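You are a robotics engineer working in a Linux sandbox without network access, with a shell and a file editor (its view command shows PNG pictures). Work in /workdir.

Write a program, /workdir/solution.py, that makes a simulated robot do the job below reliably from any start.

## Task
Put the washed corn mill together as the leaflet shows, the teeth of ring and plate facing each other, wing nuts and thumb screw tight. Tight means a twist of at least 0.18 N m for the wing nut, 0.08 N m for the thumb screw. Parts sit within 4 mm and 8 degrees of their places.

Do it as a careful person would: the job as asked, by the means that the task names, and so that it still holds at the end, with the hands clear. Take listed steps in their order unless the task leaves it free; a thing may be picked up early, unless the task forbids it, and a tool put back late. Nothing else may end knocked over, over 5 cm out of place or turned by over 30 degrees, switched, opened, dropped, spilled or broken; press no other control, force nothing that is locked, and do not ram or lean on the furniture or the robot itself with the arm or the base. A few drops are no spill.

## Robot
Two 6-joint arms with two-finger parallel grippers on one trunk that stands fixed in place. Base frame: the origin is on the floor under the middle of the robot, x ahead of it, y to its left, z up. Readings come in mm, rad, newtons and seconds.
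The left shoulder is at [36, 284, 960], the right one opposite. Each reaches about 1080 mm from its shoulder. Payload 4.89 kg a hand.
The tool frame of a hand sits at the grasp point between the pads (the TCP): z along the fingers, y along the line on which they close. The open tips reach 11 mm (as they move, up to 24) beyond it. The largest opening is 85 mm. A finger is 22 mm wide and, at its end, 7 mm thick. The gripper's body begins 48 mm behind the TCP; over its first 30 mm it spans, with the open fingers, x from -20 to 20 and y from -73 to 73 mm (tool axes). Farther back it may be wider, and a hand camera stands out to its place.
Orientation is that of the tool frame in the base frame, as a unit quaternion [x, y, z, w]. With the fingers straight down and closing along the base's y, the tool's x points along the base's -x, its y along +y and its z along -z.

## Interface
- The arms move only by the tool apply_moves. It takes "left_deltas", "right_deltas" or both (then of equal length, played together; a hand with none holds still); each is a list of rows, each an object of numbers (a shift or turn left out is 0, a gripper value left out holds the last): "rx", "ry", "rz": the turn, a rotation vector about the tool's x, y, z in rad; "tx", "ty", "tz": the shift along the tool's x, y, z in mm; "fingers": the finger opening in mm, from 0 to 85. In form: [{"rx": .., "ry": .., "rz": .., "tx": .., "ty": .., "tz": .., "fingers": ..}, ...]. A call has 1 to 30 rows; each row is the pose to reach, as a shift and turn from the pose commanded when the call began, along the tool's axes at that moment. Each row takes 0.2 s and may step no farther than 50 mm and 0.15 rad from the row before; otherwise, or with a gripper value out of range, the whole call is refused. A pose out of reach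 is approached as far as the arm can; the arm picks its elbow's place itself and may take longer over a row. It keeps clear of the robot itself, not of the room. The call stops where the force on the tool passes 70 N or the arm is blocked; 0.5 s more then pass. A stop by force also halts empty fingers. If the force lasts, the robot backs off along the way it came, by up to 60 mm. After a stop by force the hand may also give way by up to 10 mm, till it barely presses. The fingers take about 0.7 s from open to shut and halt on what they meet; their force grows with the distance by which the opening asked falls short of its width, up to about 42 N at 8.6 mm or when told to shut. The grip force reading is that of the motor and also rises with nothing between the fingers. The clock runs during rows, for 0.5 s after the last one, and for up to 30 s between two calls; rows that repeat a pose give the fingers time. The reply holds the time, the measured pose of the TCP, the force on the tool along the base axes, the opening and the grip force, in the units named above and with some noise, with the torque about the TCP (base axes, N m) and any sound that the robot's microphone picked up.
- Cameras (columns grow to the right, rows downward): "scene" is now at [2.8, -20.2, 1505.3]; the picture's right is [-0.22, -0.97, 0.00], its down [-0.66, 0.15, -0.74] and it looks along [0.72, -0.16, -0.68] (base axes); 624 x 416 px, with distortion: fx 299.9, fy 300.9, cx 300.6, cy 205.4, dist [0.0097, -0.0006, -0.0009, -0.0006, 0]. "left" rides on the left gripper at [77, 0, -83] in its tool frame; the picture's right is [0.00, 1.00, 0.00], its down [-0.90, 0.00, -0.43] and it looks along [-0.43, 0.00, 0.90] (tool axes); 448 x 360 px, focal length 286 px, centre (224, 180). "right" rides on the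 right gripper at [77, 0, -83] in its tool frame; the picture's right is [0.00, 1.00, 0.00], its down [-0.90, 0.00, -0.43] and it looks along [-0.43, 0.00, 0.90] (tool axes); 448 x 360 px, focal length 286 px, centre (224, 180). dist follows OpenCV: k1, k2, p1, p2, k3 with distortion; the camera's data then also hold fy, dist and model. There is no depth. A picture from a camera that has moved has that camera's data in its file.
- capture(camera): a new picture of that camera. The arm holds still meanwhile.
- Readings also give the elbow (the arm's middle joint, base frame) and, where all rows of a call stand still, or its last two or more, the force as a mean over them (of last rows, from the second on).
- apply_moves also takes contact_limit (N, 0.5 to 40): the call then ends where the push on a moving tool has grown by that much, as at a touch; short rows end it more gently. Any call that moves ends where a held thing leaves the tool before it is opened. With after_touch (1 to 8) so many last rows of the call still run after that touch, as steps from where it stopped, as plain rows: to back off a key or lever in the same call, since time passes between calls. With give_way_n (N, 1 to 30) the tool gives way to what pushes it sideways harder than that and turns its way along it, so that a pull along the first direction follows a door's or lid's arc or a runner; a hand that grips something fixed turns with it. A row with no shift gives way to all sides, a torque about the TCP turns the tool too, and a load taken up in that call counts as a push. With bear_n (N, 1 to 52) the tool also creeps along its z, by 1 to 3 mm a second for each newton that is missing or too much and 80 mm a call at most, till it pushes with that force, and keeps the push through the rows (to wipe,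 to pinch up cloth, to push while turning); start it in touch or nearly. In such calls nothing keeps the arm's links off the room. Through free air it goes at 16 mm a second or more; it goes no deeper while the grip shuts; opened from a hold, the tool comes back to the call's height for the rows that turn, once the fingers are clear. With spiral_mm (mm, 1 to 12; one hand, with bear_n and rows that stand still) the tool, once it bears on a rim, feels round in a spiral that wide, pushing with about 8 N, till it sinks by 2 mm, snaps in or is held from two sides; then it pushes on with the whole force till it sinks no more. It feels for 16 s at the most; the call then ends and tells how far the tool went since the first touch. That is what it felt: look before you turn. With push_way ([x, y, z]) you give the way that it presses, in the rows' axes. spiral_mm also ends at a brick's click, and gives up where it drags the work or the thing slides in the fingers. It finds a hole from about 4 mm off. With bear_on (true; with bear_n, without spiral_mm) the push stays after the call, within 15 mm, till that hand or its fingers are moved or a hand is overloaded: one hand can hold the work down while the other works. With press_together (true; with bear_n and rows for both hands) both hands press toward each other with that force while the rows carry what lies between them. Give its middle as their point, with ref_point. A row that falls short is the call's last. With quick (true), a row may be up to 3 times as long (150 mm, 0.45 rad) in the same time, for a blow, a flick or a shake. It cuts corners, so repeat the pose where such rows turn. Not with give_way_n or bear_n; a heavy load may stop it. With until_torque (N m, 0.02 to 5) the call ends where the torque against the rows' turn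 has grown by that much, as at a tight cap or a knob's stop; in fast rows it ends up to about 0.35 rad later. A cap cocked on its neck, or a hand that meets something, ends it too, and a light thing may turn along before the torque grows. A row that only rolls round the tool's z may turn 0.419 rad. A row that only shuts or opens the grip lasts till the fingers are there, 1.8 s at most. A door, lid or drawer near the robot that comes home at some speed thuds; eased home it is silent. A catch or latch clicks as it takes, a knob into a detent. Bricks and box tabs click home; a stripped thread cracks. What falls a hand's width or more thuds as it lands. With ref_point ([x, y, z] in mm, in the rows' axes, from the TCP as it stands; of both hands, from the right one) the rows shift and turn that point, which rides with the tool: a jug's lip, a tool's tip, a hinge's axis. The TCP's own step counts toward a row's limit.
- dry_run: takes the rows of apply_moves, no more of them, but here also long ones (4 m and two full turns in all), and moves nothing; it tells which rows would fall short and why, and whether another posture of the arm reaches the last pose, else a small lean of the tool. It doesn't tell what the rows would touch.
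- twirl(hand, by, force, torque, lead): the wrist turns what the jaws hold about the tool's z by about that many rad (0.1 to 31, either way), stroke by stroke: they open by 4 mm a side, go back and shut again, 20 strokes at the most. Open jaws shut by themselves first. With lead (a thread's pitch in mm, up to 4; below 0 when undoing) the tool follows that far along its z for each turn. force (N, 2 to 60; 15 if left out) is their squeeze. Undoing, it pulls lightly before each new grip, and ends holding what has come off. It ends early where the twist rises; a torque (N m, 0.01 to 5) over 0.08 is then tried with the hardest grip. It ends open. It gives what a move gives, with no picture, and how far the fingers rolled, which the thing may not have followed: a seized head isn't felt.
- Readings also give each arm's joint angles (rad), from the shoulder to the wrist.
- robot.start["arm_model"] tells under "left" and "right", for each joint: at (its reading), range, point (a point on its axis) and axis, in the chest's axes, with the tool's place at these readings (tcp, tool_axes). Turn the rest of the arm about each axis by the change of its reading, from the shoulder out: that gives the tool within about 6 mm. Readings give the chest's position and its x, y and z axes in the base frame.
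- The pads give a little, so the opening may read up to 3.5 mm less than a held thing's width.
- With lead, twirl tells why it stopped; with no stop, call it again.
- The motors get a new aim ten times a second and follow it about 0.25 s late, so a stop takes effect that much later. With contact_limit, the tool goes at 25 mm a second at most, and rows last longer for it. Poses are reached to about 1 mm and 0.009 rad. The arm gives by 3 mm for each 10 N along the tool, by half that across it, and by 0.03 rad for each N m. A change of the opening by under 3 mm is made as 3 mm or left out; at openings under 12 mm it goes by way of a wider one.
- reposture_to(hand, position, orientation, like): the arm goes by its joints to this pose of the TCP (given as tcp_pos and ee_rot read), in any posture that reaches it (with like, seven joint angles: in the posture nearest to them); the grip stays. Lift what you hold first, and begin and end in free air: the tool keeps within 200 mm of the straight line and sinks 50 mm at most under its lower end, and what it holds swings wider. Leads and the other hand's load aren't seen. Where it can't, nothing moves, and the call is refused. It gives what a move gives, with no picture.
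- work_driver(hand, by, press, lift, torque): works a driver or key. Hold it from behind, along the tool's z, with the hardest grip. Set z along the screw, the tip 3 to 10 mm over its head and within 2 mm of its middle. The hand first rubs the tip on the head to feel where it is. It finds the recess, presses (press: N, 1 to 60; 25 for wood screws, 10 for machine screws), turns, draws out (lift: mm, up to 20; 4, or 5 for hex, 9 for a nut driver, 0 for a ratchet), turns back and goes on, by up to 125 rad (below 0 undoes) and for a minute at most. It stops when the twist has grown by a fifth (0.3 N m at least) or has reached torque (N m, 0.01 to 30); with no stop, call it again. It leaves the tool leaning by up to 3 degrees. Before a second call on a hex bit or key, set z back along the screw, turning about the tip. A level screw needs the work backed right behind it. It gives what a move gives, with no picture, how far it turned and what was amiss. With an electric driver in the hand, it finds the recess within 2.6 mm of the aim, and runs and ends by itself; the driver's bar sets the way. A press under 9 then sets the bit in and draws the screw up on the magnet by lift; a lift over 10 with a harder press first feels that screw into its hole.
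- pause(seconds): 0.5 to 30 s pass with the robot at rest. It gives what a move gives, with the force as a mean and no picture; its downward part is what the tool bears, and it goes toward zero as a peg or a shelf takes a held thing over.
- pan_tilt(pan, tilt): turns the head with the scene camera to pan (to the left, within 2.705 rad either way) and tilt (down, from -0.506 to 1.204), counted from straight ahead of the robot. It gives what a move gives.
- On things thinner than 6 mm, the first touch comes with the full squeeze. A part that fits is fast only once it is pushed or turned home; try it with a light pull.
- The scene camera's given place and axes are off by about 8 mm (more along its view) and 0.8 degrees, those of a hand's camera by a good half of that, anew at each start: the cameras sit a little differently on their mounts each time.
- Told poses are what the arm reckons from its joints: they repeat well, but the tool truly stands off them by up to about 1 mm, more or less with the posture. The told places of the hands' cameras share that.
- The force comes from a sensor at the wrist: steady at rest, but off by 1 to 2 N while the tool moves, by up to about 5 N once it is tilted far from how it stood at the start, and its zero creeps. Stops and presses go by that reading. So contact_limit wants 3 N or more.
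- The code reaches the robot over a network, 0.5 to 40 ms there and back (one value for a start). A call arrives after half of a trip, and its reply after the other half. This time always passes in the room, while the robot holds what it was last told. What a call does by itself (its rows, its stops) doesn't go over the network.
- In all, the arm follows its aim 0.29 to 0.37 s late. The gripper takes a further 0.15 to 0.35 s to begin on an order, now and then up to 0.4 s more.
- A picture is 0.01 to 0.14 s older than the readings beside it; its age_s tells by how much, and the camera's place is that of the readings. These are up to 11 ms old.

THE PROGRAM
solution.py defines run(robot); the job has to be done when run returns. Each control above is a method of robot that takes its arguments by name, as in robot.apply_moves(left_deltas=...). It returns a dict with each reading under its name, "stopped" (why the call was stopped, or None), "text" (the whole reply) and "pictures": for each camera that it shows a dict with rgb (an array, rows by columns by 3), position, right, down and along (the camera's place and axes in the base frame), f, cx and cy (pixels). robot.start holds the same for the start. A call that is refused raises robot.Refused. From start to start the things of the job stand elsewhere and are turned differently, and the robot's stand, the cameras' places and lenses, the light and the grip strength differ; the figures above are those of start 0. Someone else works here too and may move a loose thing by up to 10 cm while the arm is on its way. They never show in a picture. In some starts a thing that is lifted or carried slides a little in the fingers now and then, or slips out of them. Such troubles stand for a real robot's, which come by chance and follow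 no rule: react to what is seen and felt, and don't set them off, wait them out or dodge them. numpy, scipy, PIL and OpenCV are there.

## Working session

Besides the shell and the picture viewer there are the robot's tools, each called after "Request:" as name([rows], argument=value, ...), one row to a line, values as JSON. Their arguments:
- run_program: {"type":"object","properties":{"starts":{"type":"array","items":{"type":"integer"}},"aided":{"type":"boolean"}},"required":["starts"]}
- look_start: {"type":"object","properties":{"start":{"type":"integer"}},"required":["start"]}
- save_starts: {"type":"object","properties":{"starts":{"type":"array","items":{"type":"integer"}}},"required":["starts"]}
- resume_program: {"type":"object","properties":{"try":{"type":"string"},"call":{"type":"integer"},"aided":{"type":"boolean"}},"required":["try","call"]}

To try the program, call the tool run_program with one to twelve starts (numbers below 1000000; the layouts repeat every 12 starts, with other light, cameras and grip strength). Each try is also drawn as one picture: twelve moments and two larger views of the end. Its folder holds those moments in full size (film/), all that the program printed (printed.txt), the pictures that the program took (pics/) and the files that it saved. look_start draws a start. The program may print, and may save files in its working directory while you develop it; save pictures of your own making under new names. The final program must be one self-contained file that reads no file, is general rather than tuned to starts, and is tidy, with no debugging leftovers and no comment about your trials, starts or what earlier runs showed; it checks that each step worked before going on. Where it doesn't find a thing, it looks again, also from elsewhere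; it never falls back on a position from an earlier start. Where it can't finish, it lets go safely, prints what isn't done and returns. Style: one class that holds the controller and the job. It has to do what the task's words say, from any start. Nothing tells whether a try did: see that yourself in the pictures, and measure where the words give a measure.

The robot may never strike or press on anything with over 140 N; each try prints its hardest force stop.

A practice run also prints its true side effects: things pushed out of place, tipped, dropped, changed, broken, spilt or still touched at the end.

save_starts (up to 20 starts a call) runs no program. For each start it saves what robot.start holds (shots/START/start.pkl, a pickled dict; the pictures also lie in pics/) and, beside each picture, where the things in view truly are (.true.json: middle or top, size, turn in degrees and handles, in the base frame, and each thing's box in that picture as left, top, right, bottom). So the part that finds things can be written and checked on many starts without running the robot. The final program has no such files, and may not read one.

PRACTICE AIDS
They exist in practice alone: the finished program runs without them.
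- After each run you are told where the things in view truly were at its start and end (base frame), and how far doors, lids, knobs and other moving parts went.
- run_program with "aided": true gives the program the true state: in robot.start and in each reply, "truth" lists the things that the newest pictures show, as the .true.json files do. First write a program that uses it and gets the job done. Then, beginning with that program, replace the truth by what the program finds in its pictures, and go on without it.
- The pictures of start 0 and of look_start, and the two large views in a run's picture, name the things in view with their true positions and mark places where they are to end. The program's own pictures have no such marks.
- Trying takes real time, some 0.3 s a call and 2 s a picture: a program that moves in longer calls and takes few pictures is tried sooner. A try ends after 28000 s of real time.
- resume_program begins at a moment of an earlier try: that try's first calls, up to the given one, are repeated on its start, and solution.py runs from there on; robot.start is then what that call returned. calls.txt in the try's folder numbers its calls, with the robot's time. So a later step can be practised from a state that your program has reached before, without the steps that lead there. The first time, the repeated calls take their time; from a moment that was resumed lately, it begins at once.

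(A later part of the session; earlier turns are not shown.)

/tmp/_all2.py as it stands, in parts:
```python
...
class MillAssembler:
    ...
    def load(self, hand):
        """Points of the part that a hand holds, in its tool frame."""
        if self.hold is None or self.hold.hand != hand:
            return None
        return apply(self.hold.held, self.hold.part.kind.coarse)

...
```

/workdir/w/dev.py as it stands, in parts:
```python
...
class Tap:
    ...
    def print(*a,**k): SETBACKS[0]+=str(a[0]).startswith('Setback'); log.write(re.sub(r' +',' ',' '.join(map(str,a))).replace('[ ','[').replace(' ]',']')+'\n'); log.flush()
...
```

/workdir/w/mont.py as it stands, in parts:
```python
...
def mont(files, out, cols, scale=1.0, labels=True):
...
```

```bash
cd /workdir && cat > w/cl.py <<'E'
import pickle,sys,glob
def calls(r):
    d=glob.glob(f'/workdir/runs/{r}*')[0]; out=[]
    with open(d+'/calls.pkl','rb') as f:
        while True:
            try: out.append(pickle.load(f))
            except EOFError: return out
E
python - <<'E'
exec(open('/workdir/w/cl.py').read())
import numpy as np
np.set_printoptions(precision=2,suppress=True,linewidth=200)
for r,ns in (('029_start63',[57]),('029_start65',[89]),('029_start68',[127,148,190,592])):
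    C=calls(r)
    for n in ns:
        print('=====',r,n)
        for c in C:
            if n-3<=c['n']<=n and c['name']!='capture':
                k=c['kw']; 
                print(c['n'],{a:(b.shape,b[-1]) if hasattr(b,'shape') else b for a,b in k.items()})
                s=c.get('state') or c.get('out') or c
                h=[a for a in k if a.endswith('deltas')][0].split('_')[0]
                print('    ',s['clock'],s[h+'_tcp_pos'],s[h+'_gripper_width'],s[h+'_gripper_force'],s[h+'_contact_force'],s.get('stopped'))
E
```

```text
===== 029_start63 57
54 {'left_deltas': ((8, 6), array([ 8.03, -0.39, 28.81,  0.  ,  0.  ,  0.  ], dtype=float32)), 'contact_limit': 8}
     148.9 [770.0, -61.4, 770.9] 23.7 0.0 [-0.2, 0.3, 0.3] None
55 {'left_deltas': ((1, 6), array([0., 0., 0., 0., 0., 0.], dtype=float32))}
     150.4 [770.2, -61.4, 771.1] 14.0 35.8 [0.6, 0.4, 0.3] None
56 {'left_deltas': ((4, 6), array([ -2.32,  -0.14, -17.91,   0.  ,   0.  ,   0.  ], dtype=float32)), 'contact_limit': 20}
     151.9 [768.8, -60.9, 788.5] 14.0 36.3 [-0.4, 0.3, -2.0] None
57 {'left_deltas': ((9, 6), array([-20.22,   0.38, -85.81,  -0.  ,  -0.  ,  -0.  ], dtype=float32)), 'contact_limit': 14}
     154.8 [769.9, -61.1, 843.3] 0.0 29.5 [-0.4, -0.2, -0.6] stopped in row 6 (left hand): the held thing left the tool; the commanded pose is now the measured one
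===== 029_start65 89
86 {'left_deltas': ((1, 6), array([0., 0., 0., 0., 0., 0.], dtype=float32))}
     209.2 [673.5, 1.6, 785.0] 57.7 40.6 [2.1, -0.3, 1.6] None
87 {'left_deltas': ((4, 6), array([  0.08,   1.5 , -18.  ,   0.  ,   0.  ,   0.  ], dtype=float32)), 'contact_limit': 20}
     210.7 [671.7, 1.2, 802.9] 57.7 40.3 [0.1, -0.5, -1.5] None
88 {'left_deltas': ((7, 6), array([  0.18,   0.02, -72.22,   0.  ,  -0.  ,  -0.01], dtype=float32)), 'contact_limit': 14}
     214.4 [670.9, 1.4, 875.0] 57.7 40.0 [0.4, -0.5, -1.6] None
89 {'left_deltas': ((16, 6), array([ -33.88, -206.72,  -78.86,    0.26,   -0.  ,    0.  ], dtype=float32))}
     218.3 [877.4, 37.2, 953.9] 2.8 0.0 [-0.2, -0.4, -0.9] stopped in row 16 (left hand): the held thing left the tool; the commanded pose is now the measured one
===== 029_start68 127
124 {'left_deltas': ((8, 6), array([-25.8 ,   0.11,  15.94,  -0.  ,  -0.  ,   0.  ], dtype=float32)), 'contact_limit': 8}
     302.9 [760.4, -59.5, 765.1] 68.0 0.0 [1.1, 1.7, 0.1] None
125 {'left_deltas': ((1, 6), array([0., 0., 0., 0., 0., 0.], dtype=float32))}
     305.0 [760.4, -59.5, 765.2] 56.9 29.5 [1.1, 1.9, 0.2] None
126 {'left_deltas': ((4, 6), array([ 14.85,  -0.79, -10.25,   0.  ,   0.  ,   0.  ], dtype=float32)), 'contact_limit': 20}
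     306.5 [758.4, -59.2, 782.7] 56.9 29.2 [0.8, 1.8, -2.0] None
127 {'left_deltas': ((9, 6), array([ 76.26,  -0.17, -45.85,   0.  ,   0.  ,  -0.  ], dtype=float32)), 'contact_limit': 14}
     309.6 [757.9, -59.8, 843.8] 30.1 1.7 [0.6, 1.7, -0.8] stopped in row 7 (left hand): the held thing left the tool; the commanded pose is now the measured one
===== 029_start68 148
146 {'left_deltas': ((7, 6), array([-24.04,   0.41,  14.81,  -0.  ,  -0.  ,   0.  ], dtype=float32)), 'contact_limit': 8}
     369.4 [755.4, -35.4, 765.4] 68.0 0.1 [0.5, 1.2, 0.0] None
147 {'left_deltas': ((1, 6), array([0., 0., 0., 0., 0., 0.], dtype=float32))}
     371.4 [755.4, -35.5, 765.5] 57.6 29.8 [0.4, 1.2, 0.1] None
148 {'left_deltas': ((4, 6), array([15.11, -1.45, -9.8 ,  0.  ,  0.  ,  0.  ], dtype=float32)), 'contact_limit': 20}
     372.7 [753.9, -34.8, 783.2] 46.8 0.1 [0.4, 1.6, -0.5] stopped in row 4 (left hand): the held thing left the tool; the commanded pose is now the measured one
===== 029_start68 190
187 {'left_deltas': ((1, 6), array([0., 0., 0., 0., 0., 0.], dtype=float32))}
     486.4 [829.1, 266.6, 778.9] 24.8 29.5 [0.3, 1.2, -0.2] None
188 {'left_deltas': ((4, 6), array([ -3.36,   0.74, -17.73,   0.  ,   0.  ,   0.  ], dtype=float32)), 'contact_limit': 20}
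     487.9 [827.3, 267.1, 796.8] 24.8 29.5 [0.1, 1.0, -2.3] None
189 {'left_deltas': ((9, 6), array([-23.29,  -0.21, -85.93,   0.  ,   0.  ,   0.01], dtype=float32)), 'contact_limit': 14}
     492.3 [827.6, 267.2, 885.6] 24.8 30.2 [0.1, 0.9, -2.2] None
190 {'left_deltas': ((17, 6), array([  45.57, -215.99,  -84.05,    0.38,   -0.27,    2.04], dtype=float32))}
     495.4 [874.6, 95.1, 938.0] 0.0 22.5 [-0.4, 1.8, 0.5] stopped in row 13 (left hand): the held thing left the tool; the commanded pose is now the measured one
===== 029_start68 592
589 {'right_deltas': ((8, 6), array([-20.29, -48.7 , -71.51,   0.  ,  -0.  ,  -0.  ], dtype=float32)), 'contact_limit': 14}
     1434.4 [875.9, -377.6, 962.3] 24.5 29.9 [-1.1, 0.6, -2.2] None
590 {'right_deltas': ((5, 6), array([148.33, -17.5 , -84.24,  -0.  ,  -0.01,  -0.01], dtype=float32))}
     1436.0 [859.1, -213.0, 1007.3] 24.5 29.5 [-0.7, 0.4, -1.8] None
592 {'right_deltas': ((7, 6), array([32.05, 20.36, 99.04, -0.  ,  0.  ,  0.  ], dtype=float32)), 'contact_limit': 14}
     1439.1 [870.2, -210.2, 948.7] 0.0 22.5 [-0.9, 0.6, 0.0] stopped in row 4 (right hand): the held thing left the tool; the commanded pose is now the measured one
```

```bash
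cd /workdir && for s in 62 63 64 65 68; do echo == $s; grep -E "closed|in hand" runs/029_start$s/log.txt | cut -c1-75 | awk '/closed/{printf "\n%s %s %s %s :",$1,$2,$3,$4} /in hand/{printf " | %s %s %s %s %s",$3,$4,$5,$6,$7}'; echo; done
```

```text
== 62

closed 14 13.6 31.8 : | 0.59 0.59 [-0.12 -0.66 -0.02] | 0.66 0.66 [0. 0. 0.] | 0.66 0.66 [-0. -0. 0.]
closed 58 57.6 31.4 : | 0.54 0.54 [-0.18 0.07 -0.18] | 0.55 0.55 [0. 0. 0.] | 0.54 0.54 [-0. 0.17 0.05]
closed 24 24.8 31.5 : | 0.4 0.4 [0.23 -0.36 0.19] | 0.41 0.41 [0. 0. 0.]
closed 21.8 20.8 31.8 : | 0.62 0.62 [0. 0. 0.] | 0.58 0.58 [0.18 0.34 0.16]
closed 21.4 22.0 31.4 : | 0.58 0.58 [-0.16 0.63 -0.21] | 0.64 0.64 [0. -0. -0.]
closed 34 34.0 31.9 : | 0.61 0.61 [0.2 0.71 0.2]
closed 34 33.6 31.7 : | 0.61 0.61 [0. 0. 0.] | 0.62 0.62 [0. -0. 0.]
closed 20.6 12.0 31.8 : | 0.24 0.55 [2.61 4.77 -0.85]
closed 34 33.2 32.0 : | 0.65 0.65 [-0.09 0.95 -0.06] | 0.74 0.74 [0. -0. 0.]
closed 27.2 26.8 31.9 : | 0.48 0.48 [0.29 0.38 0.28] | 0.49 0.49 [-0. 0. -0.]
closed 23.6 24.0 31.9 : | 0.62 0.62 [-0.2 0.75 0.04]
closed 26 24.8 31.8 : | 0.57 0.57 [-0.24 0.18 -0.21] | 0.59 0.59 [-0. 0. 0.]
closed 23.6 24.0 31.9 : | 0.52 0.52 [0.08 0.7 0.03]
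closed 23.6 24.0 31.3 : | 0.6 0.6 [0.19 0.59 0.17] | 0.63 0.63 [0. 0. 0.]
closed 4.2 4.4 28.3 : | 0.59 0.59 [0.06 2.4 1.08] | 0.62 0.62 [-0. -0. 0.]
closed 23.6 23.6 32.0 : | 0.59 0.59 [-0.29 -0.26 -0.16] | 0.63 0.63 [0. 0. -0.]
closed 60 59.2 31.9 : | 0.55 0.55 [0.38 0.29 0.2] | hidden    
== 63

closed 14 14.0 35.8 :
== 64

closed 14 13.7 28.0 : | 0.47 0.47 [-0.33 0.87 -0.09] | 0.49 0.49 [0. -0. 0.] | 0.45 0.45 [-0. 0. -0.]
closed 58 57.6 27.8 : | 0.53 0.53 [-0.08 -0.02 -0.12] | 0.56 0.56 [-0. 0. 0.] | 0.46 0.46 [0. 0. 0.]
closed 24 24.8 27.9 : | 0.34 0.34 [-0. 0. 0.] | 0.39 0.39 [0. 0. 0.]
closed 21.8 20.8 27.2 : | 0.61 0.61 [0.15 0.91 0.13] | 0.61 0.61 [0.14 -0.17 0.11]
closed 21.4 22.1 27.2 : | 0.56 0.56 [-0.33 0.38 -0.21] | 0.61 0.61 [0. 0. 0.]
closed 35.19874046831474 34.8 28.0 : | 0.62 0.62 [-0.18 0.22 -0.14]
closed 34 33.1 27.7 : | 0.65 0.65 [-0.14 0.6 -0.09] | 0.62 0.62 [-0.09 0.12 -0.05]
closed 34 34.0 27.6 : | 0.66 0.66 [0.25 0.45 0.22] | 0.65 0.65 [0. -0. -0.] | 0.64 0.64 [0. -0. 0.]
closed 27.2 26.8 27.9 : | 0.5 0.5 [0. -0. 0.] | 0.5 0.5 [-0. 0. 0.]
closed 4.2 5.2 26.3 : | 0.52 0.52 [-1.07 2.24 0.61]
closed 23.6 24.0 27.2 : | 0.52 0.52 [-0.54 -0.01 -0.16]
closed 26 24.4 27.7 : | 0.47 0.47 [0.01 -0.09 -0.14] | 0.53 0.53 [0. 0. 0.]
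closed 23.6 24.0 27.8 : | 0.52 0.52 [0.31 -0.02 0.26] | 0.61 0.61 [-0.29 -0.09 -0.2]
closed 4.2 4.3 25.4 : | 0.54 0.54 [-0.8 1.93 0.53] | 0.58 0.58 [0. 0. -0.]
closed 23.6 24.0 27.8 : | 0.52 0.52 [0.22 0.59 0.41] | 0.57 0.57 [-0. 0. -0.]
closed 60 60.0 27.7 : | 0.5 0.5 [-0.06 0.25 0.06] | hidden    
== 65

closed 14 13.7 40.2 : | 0.62 0.62 [-0.23 0.74 -0.14] | 0.63 0.63 [0. 0. 0.] | 0.68 0.68 [0. 0. 0.]
closed 58 57.7 40.6 :
== 68

closed 14 13.7 29.9 : | 0.6 0.6 [0.12 0.42 -0.08] | 0.64 0.64 [0. 0. 0.] | 0.64 0.64 [-0. -0. 0.] | 0.67 0.67 [-0. 0. 0.]
closed 58 57.6 29.8 : | 0.54 0.54 [-0.03 -1.13 -0.02] | 0.56 0.56 [0. -0. 0.] | 0.49 0.49 [0. 0. 0.]
closed 58 56.9 29.5 :
closed 58 57.6 29.8 :
closed 58 57.6 29.8 : | 0.57 0.57 [0.1 -0.51 0.14]
closed 24 24.8 29.5 :
closed 24 25.6 30.1 : | 0.58 0.58 [0.2 -0.47 -0.03] | 0.64 0.64 [0. 0. 0.]
closed 21.8 21.6 30.0 : | 0.65 0.65 [-0.18 -0.27 -0.12] | 0.63 0.63 [-0. 0. 0.]
closed 33.75 22.3 30.0 : | 0.18 0.18 [-0.73 -4.65 -0.61]
closed 21.4 22.0 29.9 : | 0.66 0.66 [-0.07 -0.31 -0.38] | 0.67 0.67 [0. -0. 0.]
closed 30.06679014842729 30.1 29.8 : | 0.61 0.61 [-0.1 -0.21 0.08]
closed 34 33.7 29.8 : | 0.6 0.6 [-0.05 0.01 0.02] | 0.67 0.67 [-0. 0. 0.]
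closed 34 34.0 29.8 : | 0.61 0.61 [0.51 -0.18 0.44] | 0.63 0.63 [0. 0. 0.]
closed 27.2 26.8 29.9 : | 0.52 0.52 [0.22 -0.23 0.15] | 0.56 0.56 [-0. 0. 0.]
closed 23.6 23.6 29.7 : | 0.51 0.51 [0.25 -1.34 0.25]
closed 26 24.5 29.8 : | 0.54 0.54 [-0.09 -0.36 -0.25]
```

```bash
cd /workdir && awk '/##### plate/{f=1} /##### collar/{exit} f' runs/029_start68/log.txt | grep -v "^\[" | cut -c1-210 | grep -E "examined|plan|stopover|found|Setback|laid"; awk '/##### crank/{f=1} f' runs/029_start68/log.txt | grep -E "examined|plan|found" | cut -c1-200; pip list 2>/dev/null | head -30; cat w/p1.py | cut -c1-200 | head -30
```

```text
examined plate 2 0.55 at [-113.5 -24.7 8.2] up [-0.01 0. -1.]
 plan 1.4 NONE
 stopover 8.0 [-40. 310. 9.] [0. 0. 1.] onward l 4.4 w24 ox-8 d7.0 | lean44 az-120 s1 c6.0 | lean45 az89 s1 c5.0 first NONE 0
 stopover 8.0 [-40. 310. 29.] [1. 0. 0.] onward l 2.4 w24 ox8 d11.0 | lean14 az-150 s1 c6.0 | lean21 az133 s1 c5.0 first l 4.9 w58 ox-5 d7.0 | lean59 az-148 s1 c6.0 | lean30 az29 s1 c5.3 2
Setback: the plate slipped out of the fingers.
found plate [0. 0.58 0.11 0.26] at [-119.6 3.3 8.5] up [0.02 -0.01 -1.]
examined plate 2 0.56 at [-119.7 3.4 8.3] up [0.01 -0. -1.]
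 plan 1.4 NONE
 stopover 8.0 [-40. 310. 9.] [0. 0. 1.] onward l 4.4 w24 ox-8 d7.0 | lean44 az-120 s1 c6.0 | lean45 az89 s1 c5.0 first NONE 0
 stopover 8.0 [-40. 310. 29.] [1. 0. 0.] onward l 2.4 w24 ox8 d11.0 | lean14 az-150 s1 c6.0 | lean21 az133 s1 c5.0 first l 5.5 w58 ox-5 d7.0 | lean59 az-119 s1 c6.0 | lean30 az29 s1 c5.3 1
Setback: the plate slipped out of the fingers.
found plate [0. 0.52 0.5 0.12] at [-122.4 4.8 10.2] up [0.14 -0.04 -0.99]
examined plate 2 0.55 at [-121.8 4.8 8.3] up [-0. 0.01 -1.]
 plan 1.4 NONE
 stopover 8.0 [-40. 310. 9.] [0. 0. 1.] onward l 4.4 w24 ox-8 d7.0 | lean44 az-120 s1 c6.0 | lean45 az89 s1 c5.0 first NONE 0
 stopover 8.0 [-40. 310. 29.] [1. 0. 0.] onward l 2.4 w24 ox8 d11.0 | lean14 az-150 s1 c6.0 | lean21 az133 s1 c5.0 first l 5.8 w58 ox-5 d7.0 | lean59 az-115 s1 c6.0 | lean30 az29 s1 c5.3 1
 laid [-0.03 -0.05 -0.32] [0.2 0.8 0.8]
examined plate 2 0.43 at [-37.6 305.3 27.6] up [0.27 0.96 0.]
 plan 0.9 l 2.4 w24 ox-8 d11.0 | lean14 az-150 s1 c6.0 | lean21 az133 s1 c5.0
Setback: the plate slipped out of the fingers.
found plate [0. 0.27 0.27 0.03] at [44.3 115.8 2.3] up [0.23 -0.07 -0.97]
examined plate 2 0.54 at [45.8 115.6 8.5] up [0. -0.01 1.]
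 plan 2.3 l 4.4 w24 ox8 d7.0 | lean45 az133 s1 c6.0 | lean45 az89 s1 c5.0
examined lid 2 0.41 at [-35.8 -180.1 17.2] up [0. -0.01 1.]
 plan 1.0 NONE
examined crank 2 0.35 at [44.9 -329. 88.9] up [0. 0.01 1.]
 plan 1.0 r 1.7 w26 ox4 d11.0 | lean14 az89 s1 c5.8 | lean15 az89 s1 c6.0
found crank [0. 0.47] at [70. -145.1 19.2] up [-0.99 -0.02 0.13]
examined crank 2 0.47 at [69.5 -145.1 18.3] up [-0.99 -0.02 0.15]
 plan 11.6 NONE
examined crank 2 0.43 at [69.1 -144.9 18.5] up [-0.99 -0.02 0.15]
 plan 11.5 NONE
examined crank 2 0.47 at [69.4 -145. 19.] up [-0.99 -0.02 0.14]
 plan 11.3 NONE
exec(open('/workdir/w/off.py').read())
class Fake:
    start=pickle.load(open('/workdir/shots/0/start.pkl','rb'))
def world(k):
    d=pickle.load(open(f'/workdir/w/lay{k}.pkl','rb')); m=MillAssembler(Fake); m.bench=d['bench']; m.room=room_boxes(d['leaflet'])
    m.hands=['left'] if k==4 else list(HANDS); F=list(d['found'])
    for p in m.parts:
        i=[n for n,_ in F].index(p.kind.name); W=F.pop(i)[1]
        if k==8 and p.kind.name=='spacer': W=resting(p.kind,X,(-66+180)*DEG,np.array((680.5,-313,750)),m.bench)
        pts=apply(W,p.kind.points); dz=(floor_under(m.bench,pts)-pts[:,2]).max()
        if p.kind.name=='ring': W=m.bench@RING_IN_RACK
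        p.pose=shift(dz*Z)@W if dz>-3 else W
    return m
if __name__=='__main__':
  names=sys.argv[2].split(',') if len(sys.argv)>2 else None
  for k in map(int,sys.argv[1].split(',')):
    m=world(k)
    for p in m.parts:
        if names is None or p.kind.name[:4] in names:
            t=time.time(); m.map_obstacles(p)
            pl=m.plan_carry(m.lying_site(p.kind,p.pose),m.seat_site(p))
            print(k,p.kind.name[:5],tellp(pl),'%.0fs'%(time.time()-t),flush=True)
        p.pose=m.seat_of(p)[0]; p.fitted=True
```

```bash
cd /workdir && ls runs/029_start65 runs/029_start65/film | grep -v "^ck\|^v0" | tr '\n' ' '; python -c "
import cv2,glob
for f in glob.glob('runs/029_start65/*.png')+glob.glob('runs/029_start65/film/*')[:1]: print(f,cv2.imread(f).shape)"; ls runs/029_start65/pics | tr '\n' ' '
```

```text
runs/029_start65: cal.pkl calls.pkl calls.txt film film.png log.pkl log.txt pics printed.txt solution.py  runs/029_start65/film: 00_0s.png 01_22s.png 02_47s.png 03_91s.png 04_142s.png 05_184s.png 06_234s.png 07_290s.png 08_369s.png 09_511s.png 10_632s.png 11_776s.png runs/029_start65/film.png (1000, 1280, 3)
runs/029_start65/film/10_632s.png (400, 640, 3)
000_left.json 000_left.png 000_right.json 000_right.png 000_scene.json 000_scene.png 007_scene.json 007_scene.png 010_right.json 010_right.png 012_right.json 012_right.png 015_right.json 015_right.png 017_right.json 017_right.png 020_right.json 020_right.png 025_left.json 025_left.png 028_left.json 028_left.png 030_left.json 030_left.png 033_left.json 033_left.png 037_left.json 037_left.png 039_left.json 039_left.png 042_left.json 042_left.png 044_left.json 044_left.png 048_right.json 048_right.png 051_right.json 051_right.png 053_right.json 053_right.png 056_right.json 056_right.png 058_right.json 058_right.png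 062_left.json 062_left.png 065_left.json 065_left.png 070_left.json 070_left.png 077_left.json 077_left.png 079_left.json 079_left.png 082_left.json 082_left.png 093_right.json 093_right.png 095_right.json 095_right.png 098_right.json 098_right.png 100_right.json 100_right.png 106_left.json 106_left.png 117_left.json 117_left.png 119_left.json 119_left.png 121_left.json 121_left.png 125_right.json 125_right.png 129_left.json 129_left.png 131_left.json 131_left.png 135_right.json 135_right.png 137_right.json 137_right.png 139_right.json 139_right.png 142_right.json 142_right.png 145_left.json 145_left.png 147_left.json 147_left.png 150_left.json 150_left.png 153_right.json 153_right.png 157_left.json 157_left.png 159_left.json 159_left.png 162_right.json 162_right.png 164_right.json 164_right.png 167_right.json 167_right.png 169_right.json 169_right.png 172_left.json 172_left.png 174_left.json 174_left.png 176_left.json 176_left.png 180_right.json 180_right.png 183_left.json 183_left.png 185_left.json 185_left.png 189_right.json 189_right.png 191_right.json 191_right.png 193_right.json 193_right.png 195_right.json 195_right.png 199_left.json 199_left.png 201_left.json 201_left.png 203_left.json 203_left.png 207_right.json 207_right.png 210_left.json 210_left.png 212_left.json 212_left.png 216_right.json 216_right.png 218_right.json 218_right.png 220_right.json 220_right.png 222_right.json 222_right.png 225_left.json 225_left.png 227_left.json 227_left.png 230_left.json 230_left.png 233_right.json 233_right.png 236_left.json 236_left.png 238_left.json 238_left.png 242_right.json 242_right.png 244_right.json 244_right.png 246_right.json 246_right.png 248_right.json 248_right.png 251_left.json 251_left.png 254_left.json 254_left.png 256_left.json 256_left.png 259_right.json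 259_right.png 262_left.json 262_left.png 264_left.json 264_left.png 268_right.json 268_right.png 270_right.json 270_right.png 272_right.json 272_right.png 274_right.json 274_right.png 277_left.json 277_left.png 279_left.json 279_left.png 282_left.json 282_left.png 284_left.json 284_left.png 286_left.json 286_left.png 288_left.json 288_left.png 290_left.json 290_left.png 292_left.json 292_left.png 294_left.json 294_left.png 297_right.json 297_right.png 300_right.json 300_right.png 302_right.json 302_right.png 304_right.json 304_right.png 306_right.json 306_right.png 309_left.json 309_left.png 311_left.json 311_left.png 313_left.json 313_left.png 315_left.json 315_left.png 318_left.json 318_left.png 321_right.json 321_right.png 323_right.json 323_right.png 325_right.json 325_right.png 327_right.json 327_right.png 329_right.json 329_right.png 331_right.json 331_right.png 333_right.json 333_right.png 335_right.json 335_right.png 337_right.json 337_right.png 339_right.json 339_right.png 342_right.json 342_right.png 345_left.json 345_left.png 347_left.json 347_left.png 349_left.json 349_left.png 351_left.json 351_left.png 354_right.json 354_right.png 356_right.json 356_right.png 358_right.json 358_right.png 361_right.json 361_right.png 363_right.json 363_right.png 365_right.json 365_right.png 368_left.json 368_left.png 370_left.json 370_left.png 372_left.json 372_left.png 376_right.json 376_right.png 378_right.json 378_right.png 380_right.json 380_right.png 383_left.json 383_left.png 385_left.json 385_left.png 
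```

```bash
cd /workdir; python -c "
import cv2,sys
sys.path.insert(0,'w'); from mont import mont
mont([cv2.imread('runs/029_start65/pics/%s.png'%n) for n in ('093_right','095_right','106_left')],'w/a.png',3)"
```

```text
(no output)
```

View /workdir/w/a.png

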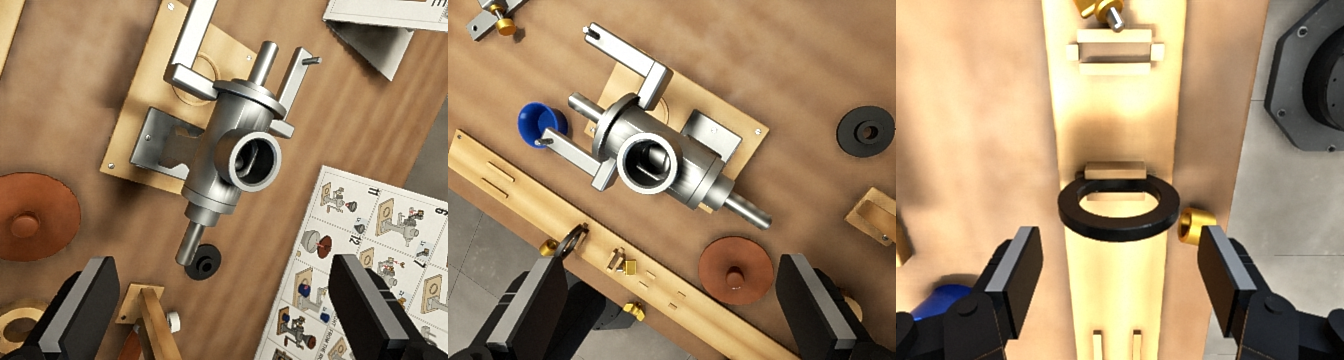

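```bash
cd /workdir && python -c "
import cv2,sys
sys.path.insert(0,'w'); from mont import mont
mont([cv2.imread('runs/029_start65/pics/%s.png'%n) for n in ('117_left','119_left','121_left')],'w/a.png',3)"
```

```text
(no output)
```

View /workdir/w/a.png

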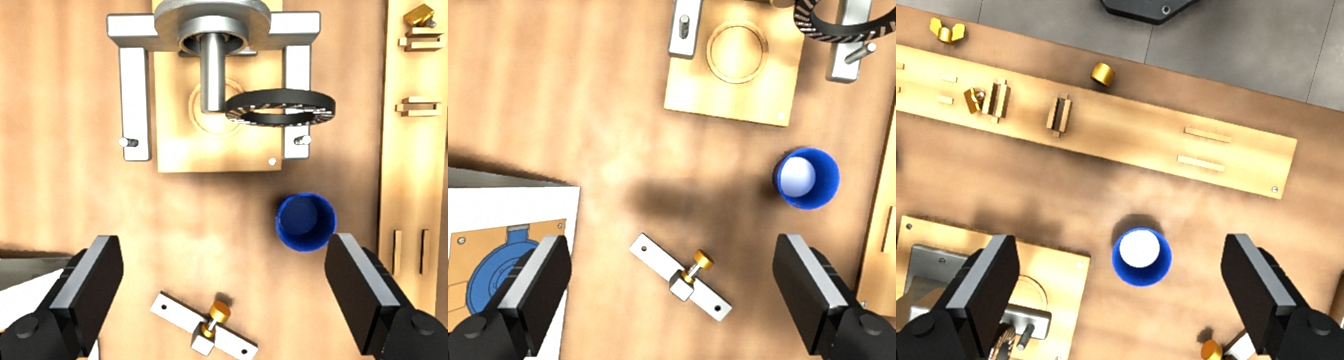

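```bash
cd /workdir && rm -rf /tmp/src_bak4 && cp -r src /tmp/src_bak4 && cat w/ed.py && sed -n 9,24p w/dev.py
```

```text
def sub(f,a,b,count=1):
    f=f if '/' in f else __import__('glob').glob(f'/workdir/src/{f}*')[0]
    s=open(f).read(); assert a in s,('not found',a[:60]); assert count!=1 or s.count(a)==1,('ambiguous',a[:60])
    open(f,'w').write(s.replace(a,b))
def cut(f,a,b,new=''):
    """replace from the start of a up to the start of b"""
    f=f if '/' in f else __import__('glob').glob(f'/workdir/src/{f}*')[0]
    s=open(f).read(); i=s.index(a); j=s.index(b,i+1) if b else len(s)
    open(f,'w').write(s[:i]+new+s[j:]); return s[i:j]
    R=turn(Z*(t['yaw']+90)*DEG); return shift(np.array(t['centre'])-apply(R,[925,-359,830]))@R
class Tap:
    def __init__(s,r): s.r=r; s.start=r.start; s.Refused=r.Refused; s.n=0; s.log=[]; s.state=r.start; s.tag=''; s.truth=r.start.get('truth')
    def __getattr__(s,name):
        def call(**kw):
            out=getattr(s.r,name)(**kw); s.n+=1
            if out.get('truth'): s.truth=out['truth']
            if name=='capture':
                s.log.append(dict(n=s.n,cam=kw['camera'],tag=s.tag,truth=out.get('truth'),data={k:v for k,v in out['pictures'][kw['camera']].items() if k!='rgb'},state={k:v for k,v in s.state.items() if k not in('pictures','text','truth')}))
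            elif 'clock' in out: s.state=out
            with open('calls.pkl','ab') as f: pickle.dump(dict(s.log[-1],name=name) if name=='capture' else dict(n=s.n,name=name,kw={k:np.array([list(r.values())[:6] for r in v],np.float32) if k.endswith('deltas') else v for k,v in kw.items()},state={k:v for k,v in out.items() if k not in('pictures','text','truth')}),f)
            if out.get('stopped') or any(w in out['text'] for w in('out of reach','leant','sound','heard')):
                print(f'[{s.n}]',name,'|'.join(l for l in out['text'].split('\n') if not l.startswith(('left_','right_','chest','head','clock','left joints','right joints','stops so','hardest'))))
            return out
        return call
def dump(m,tap):
```

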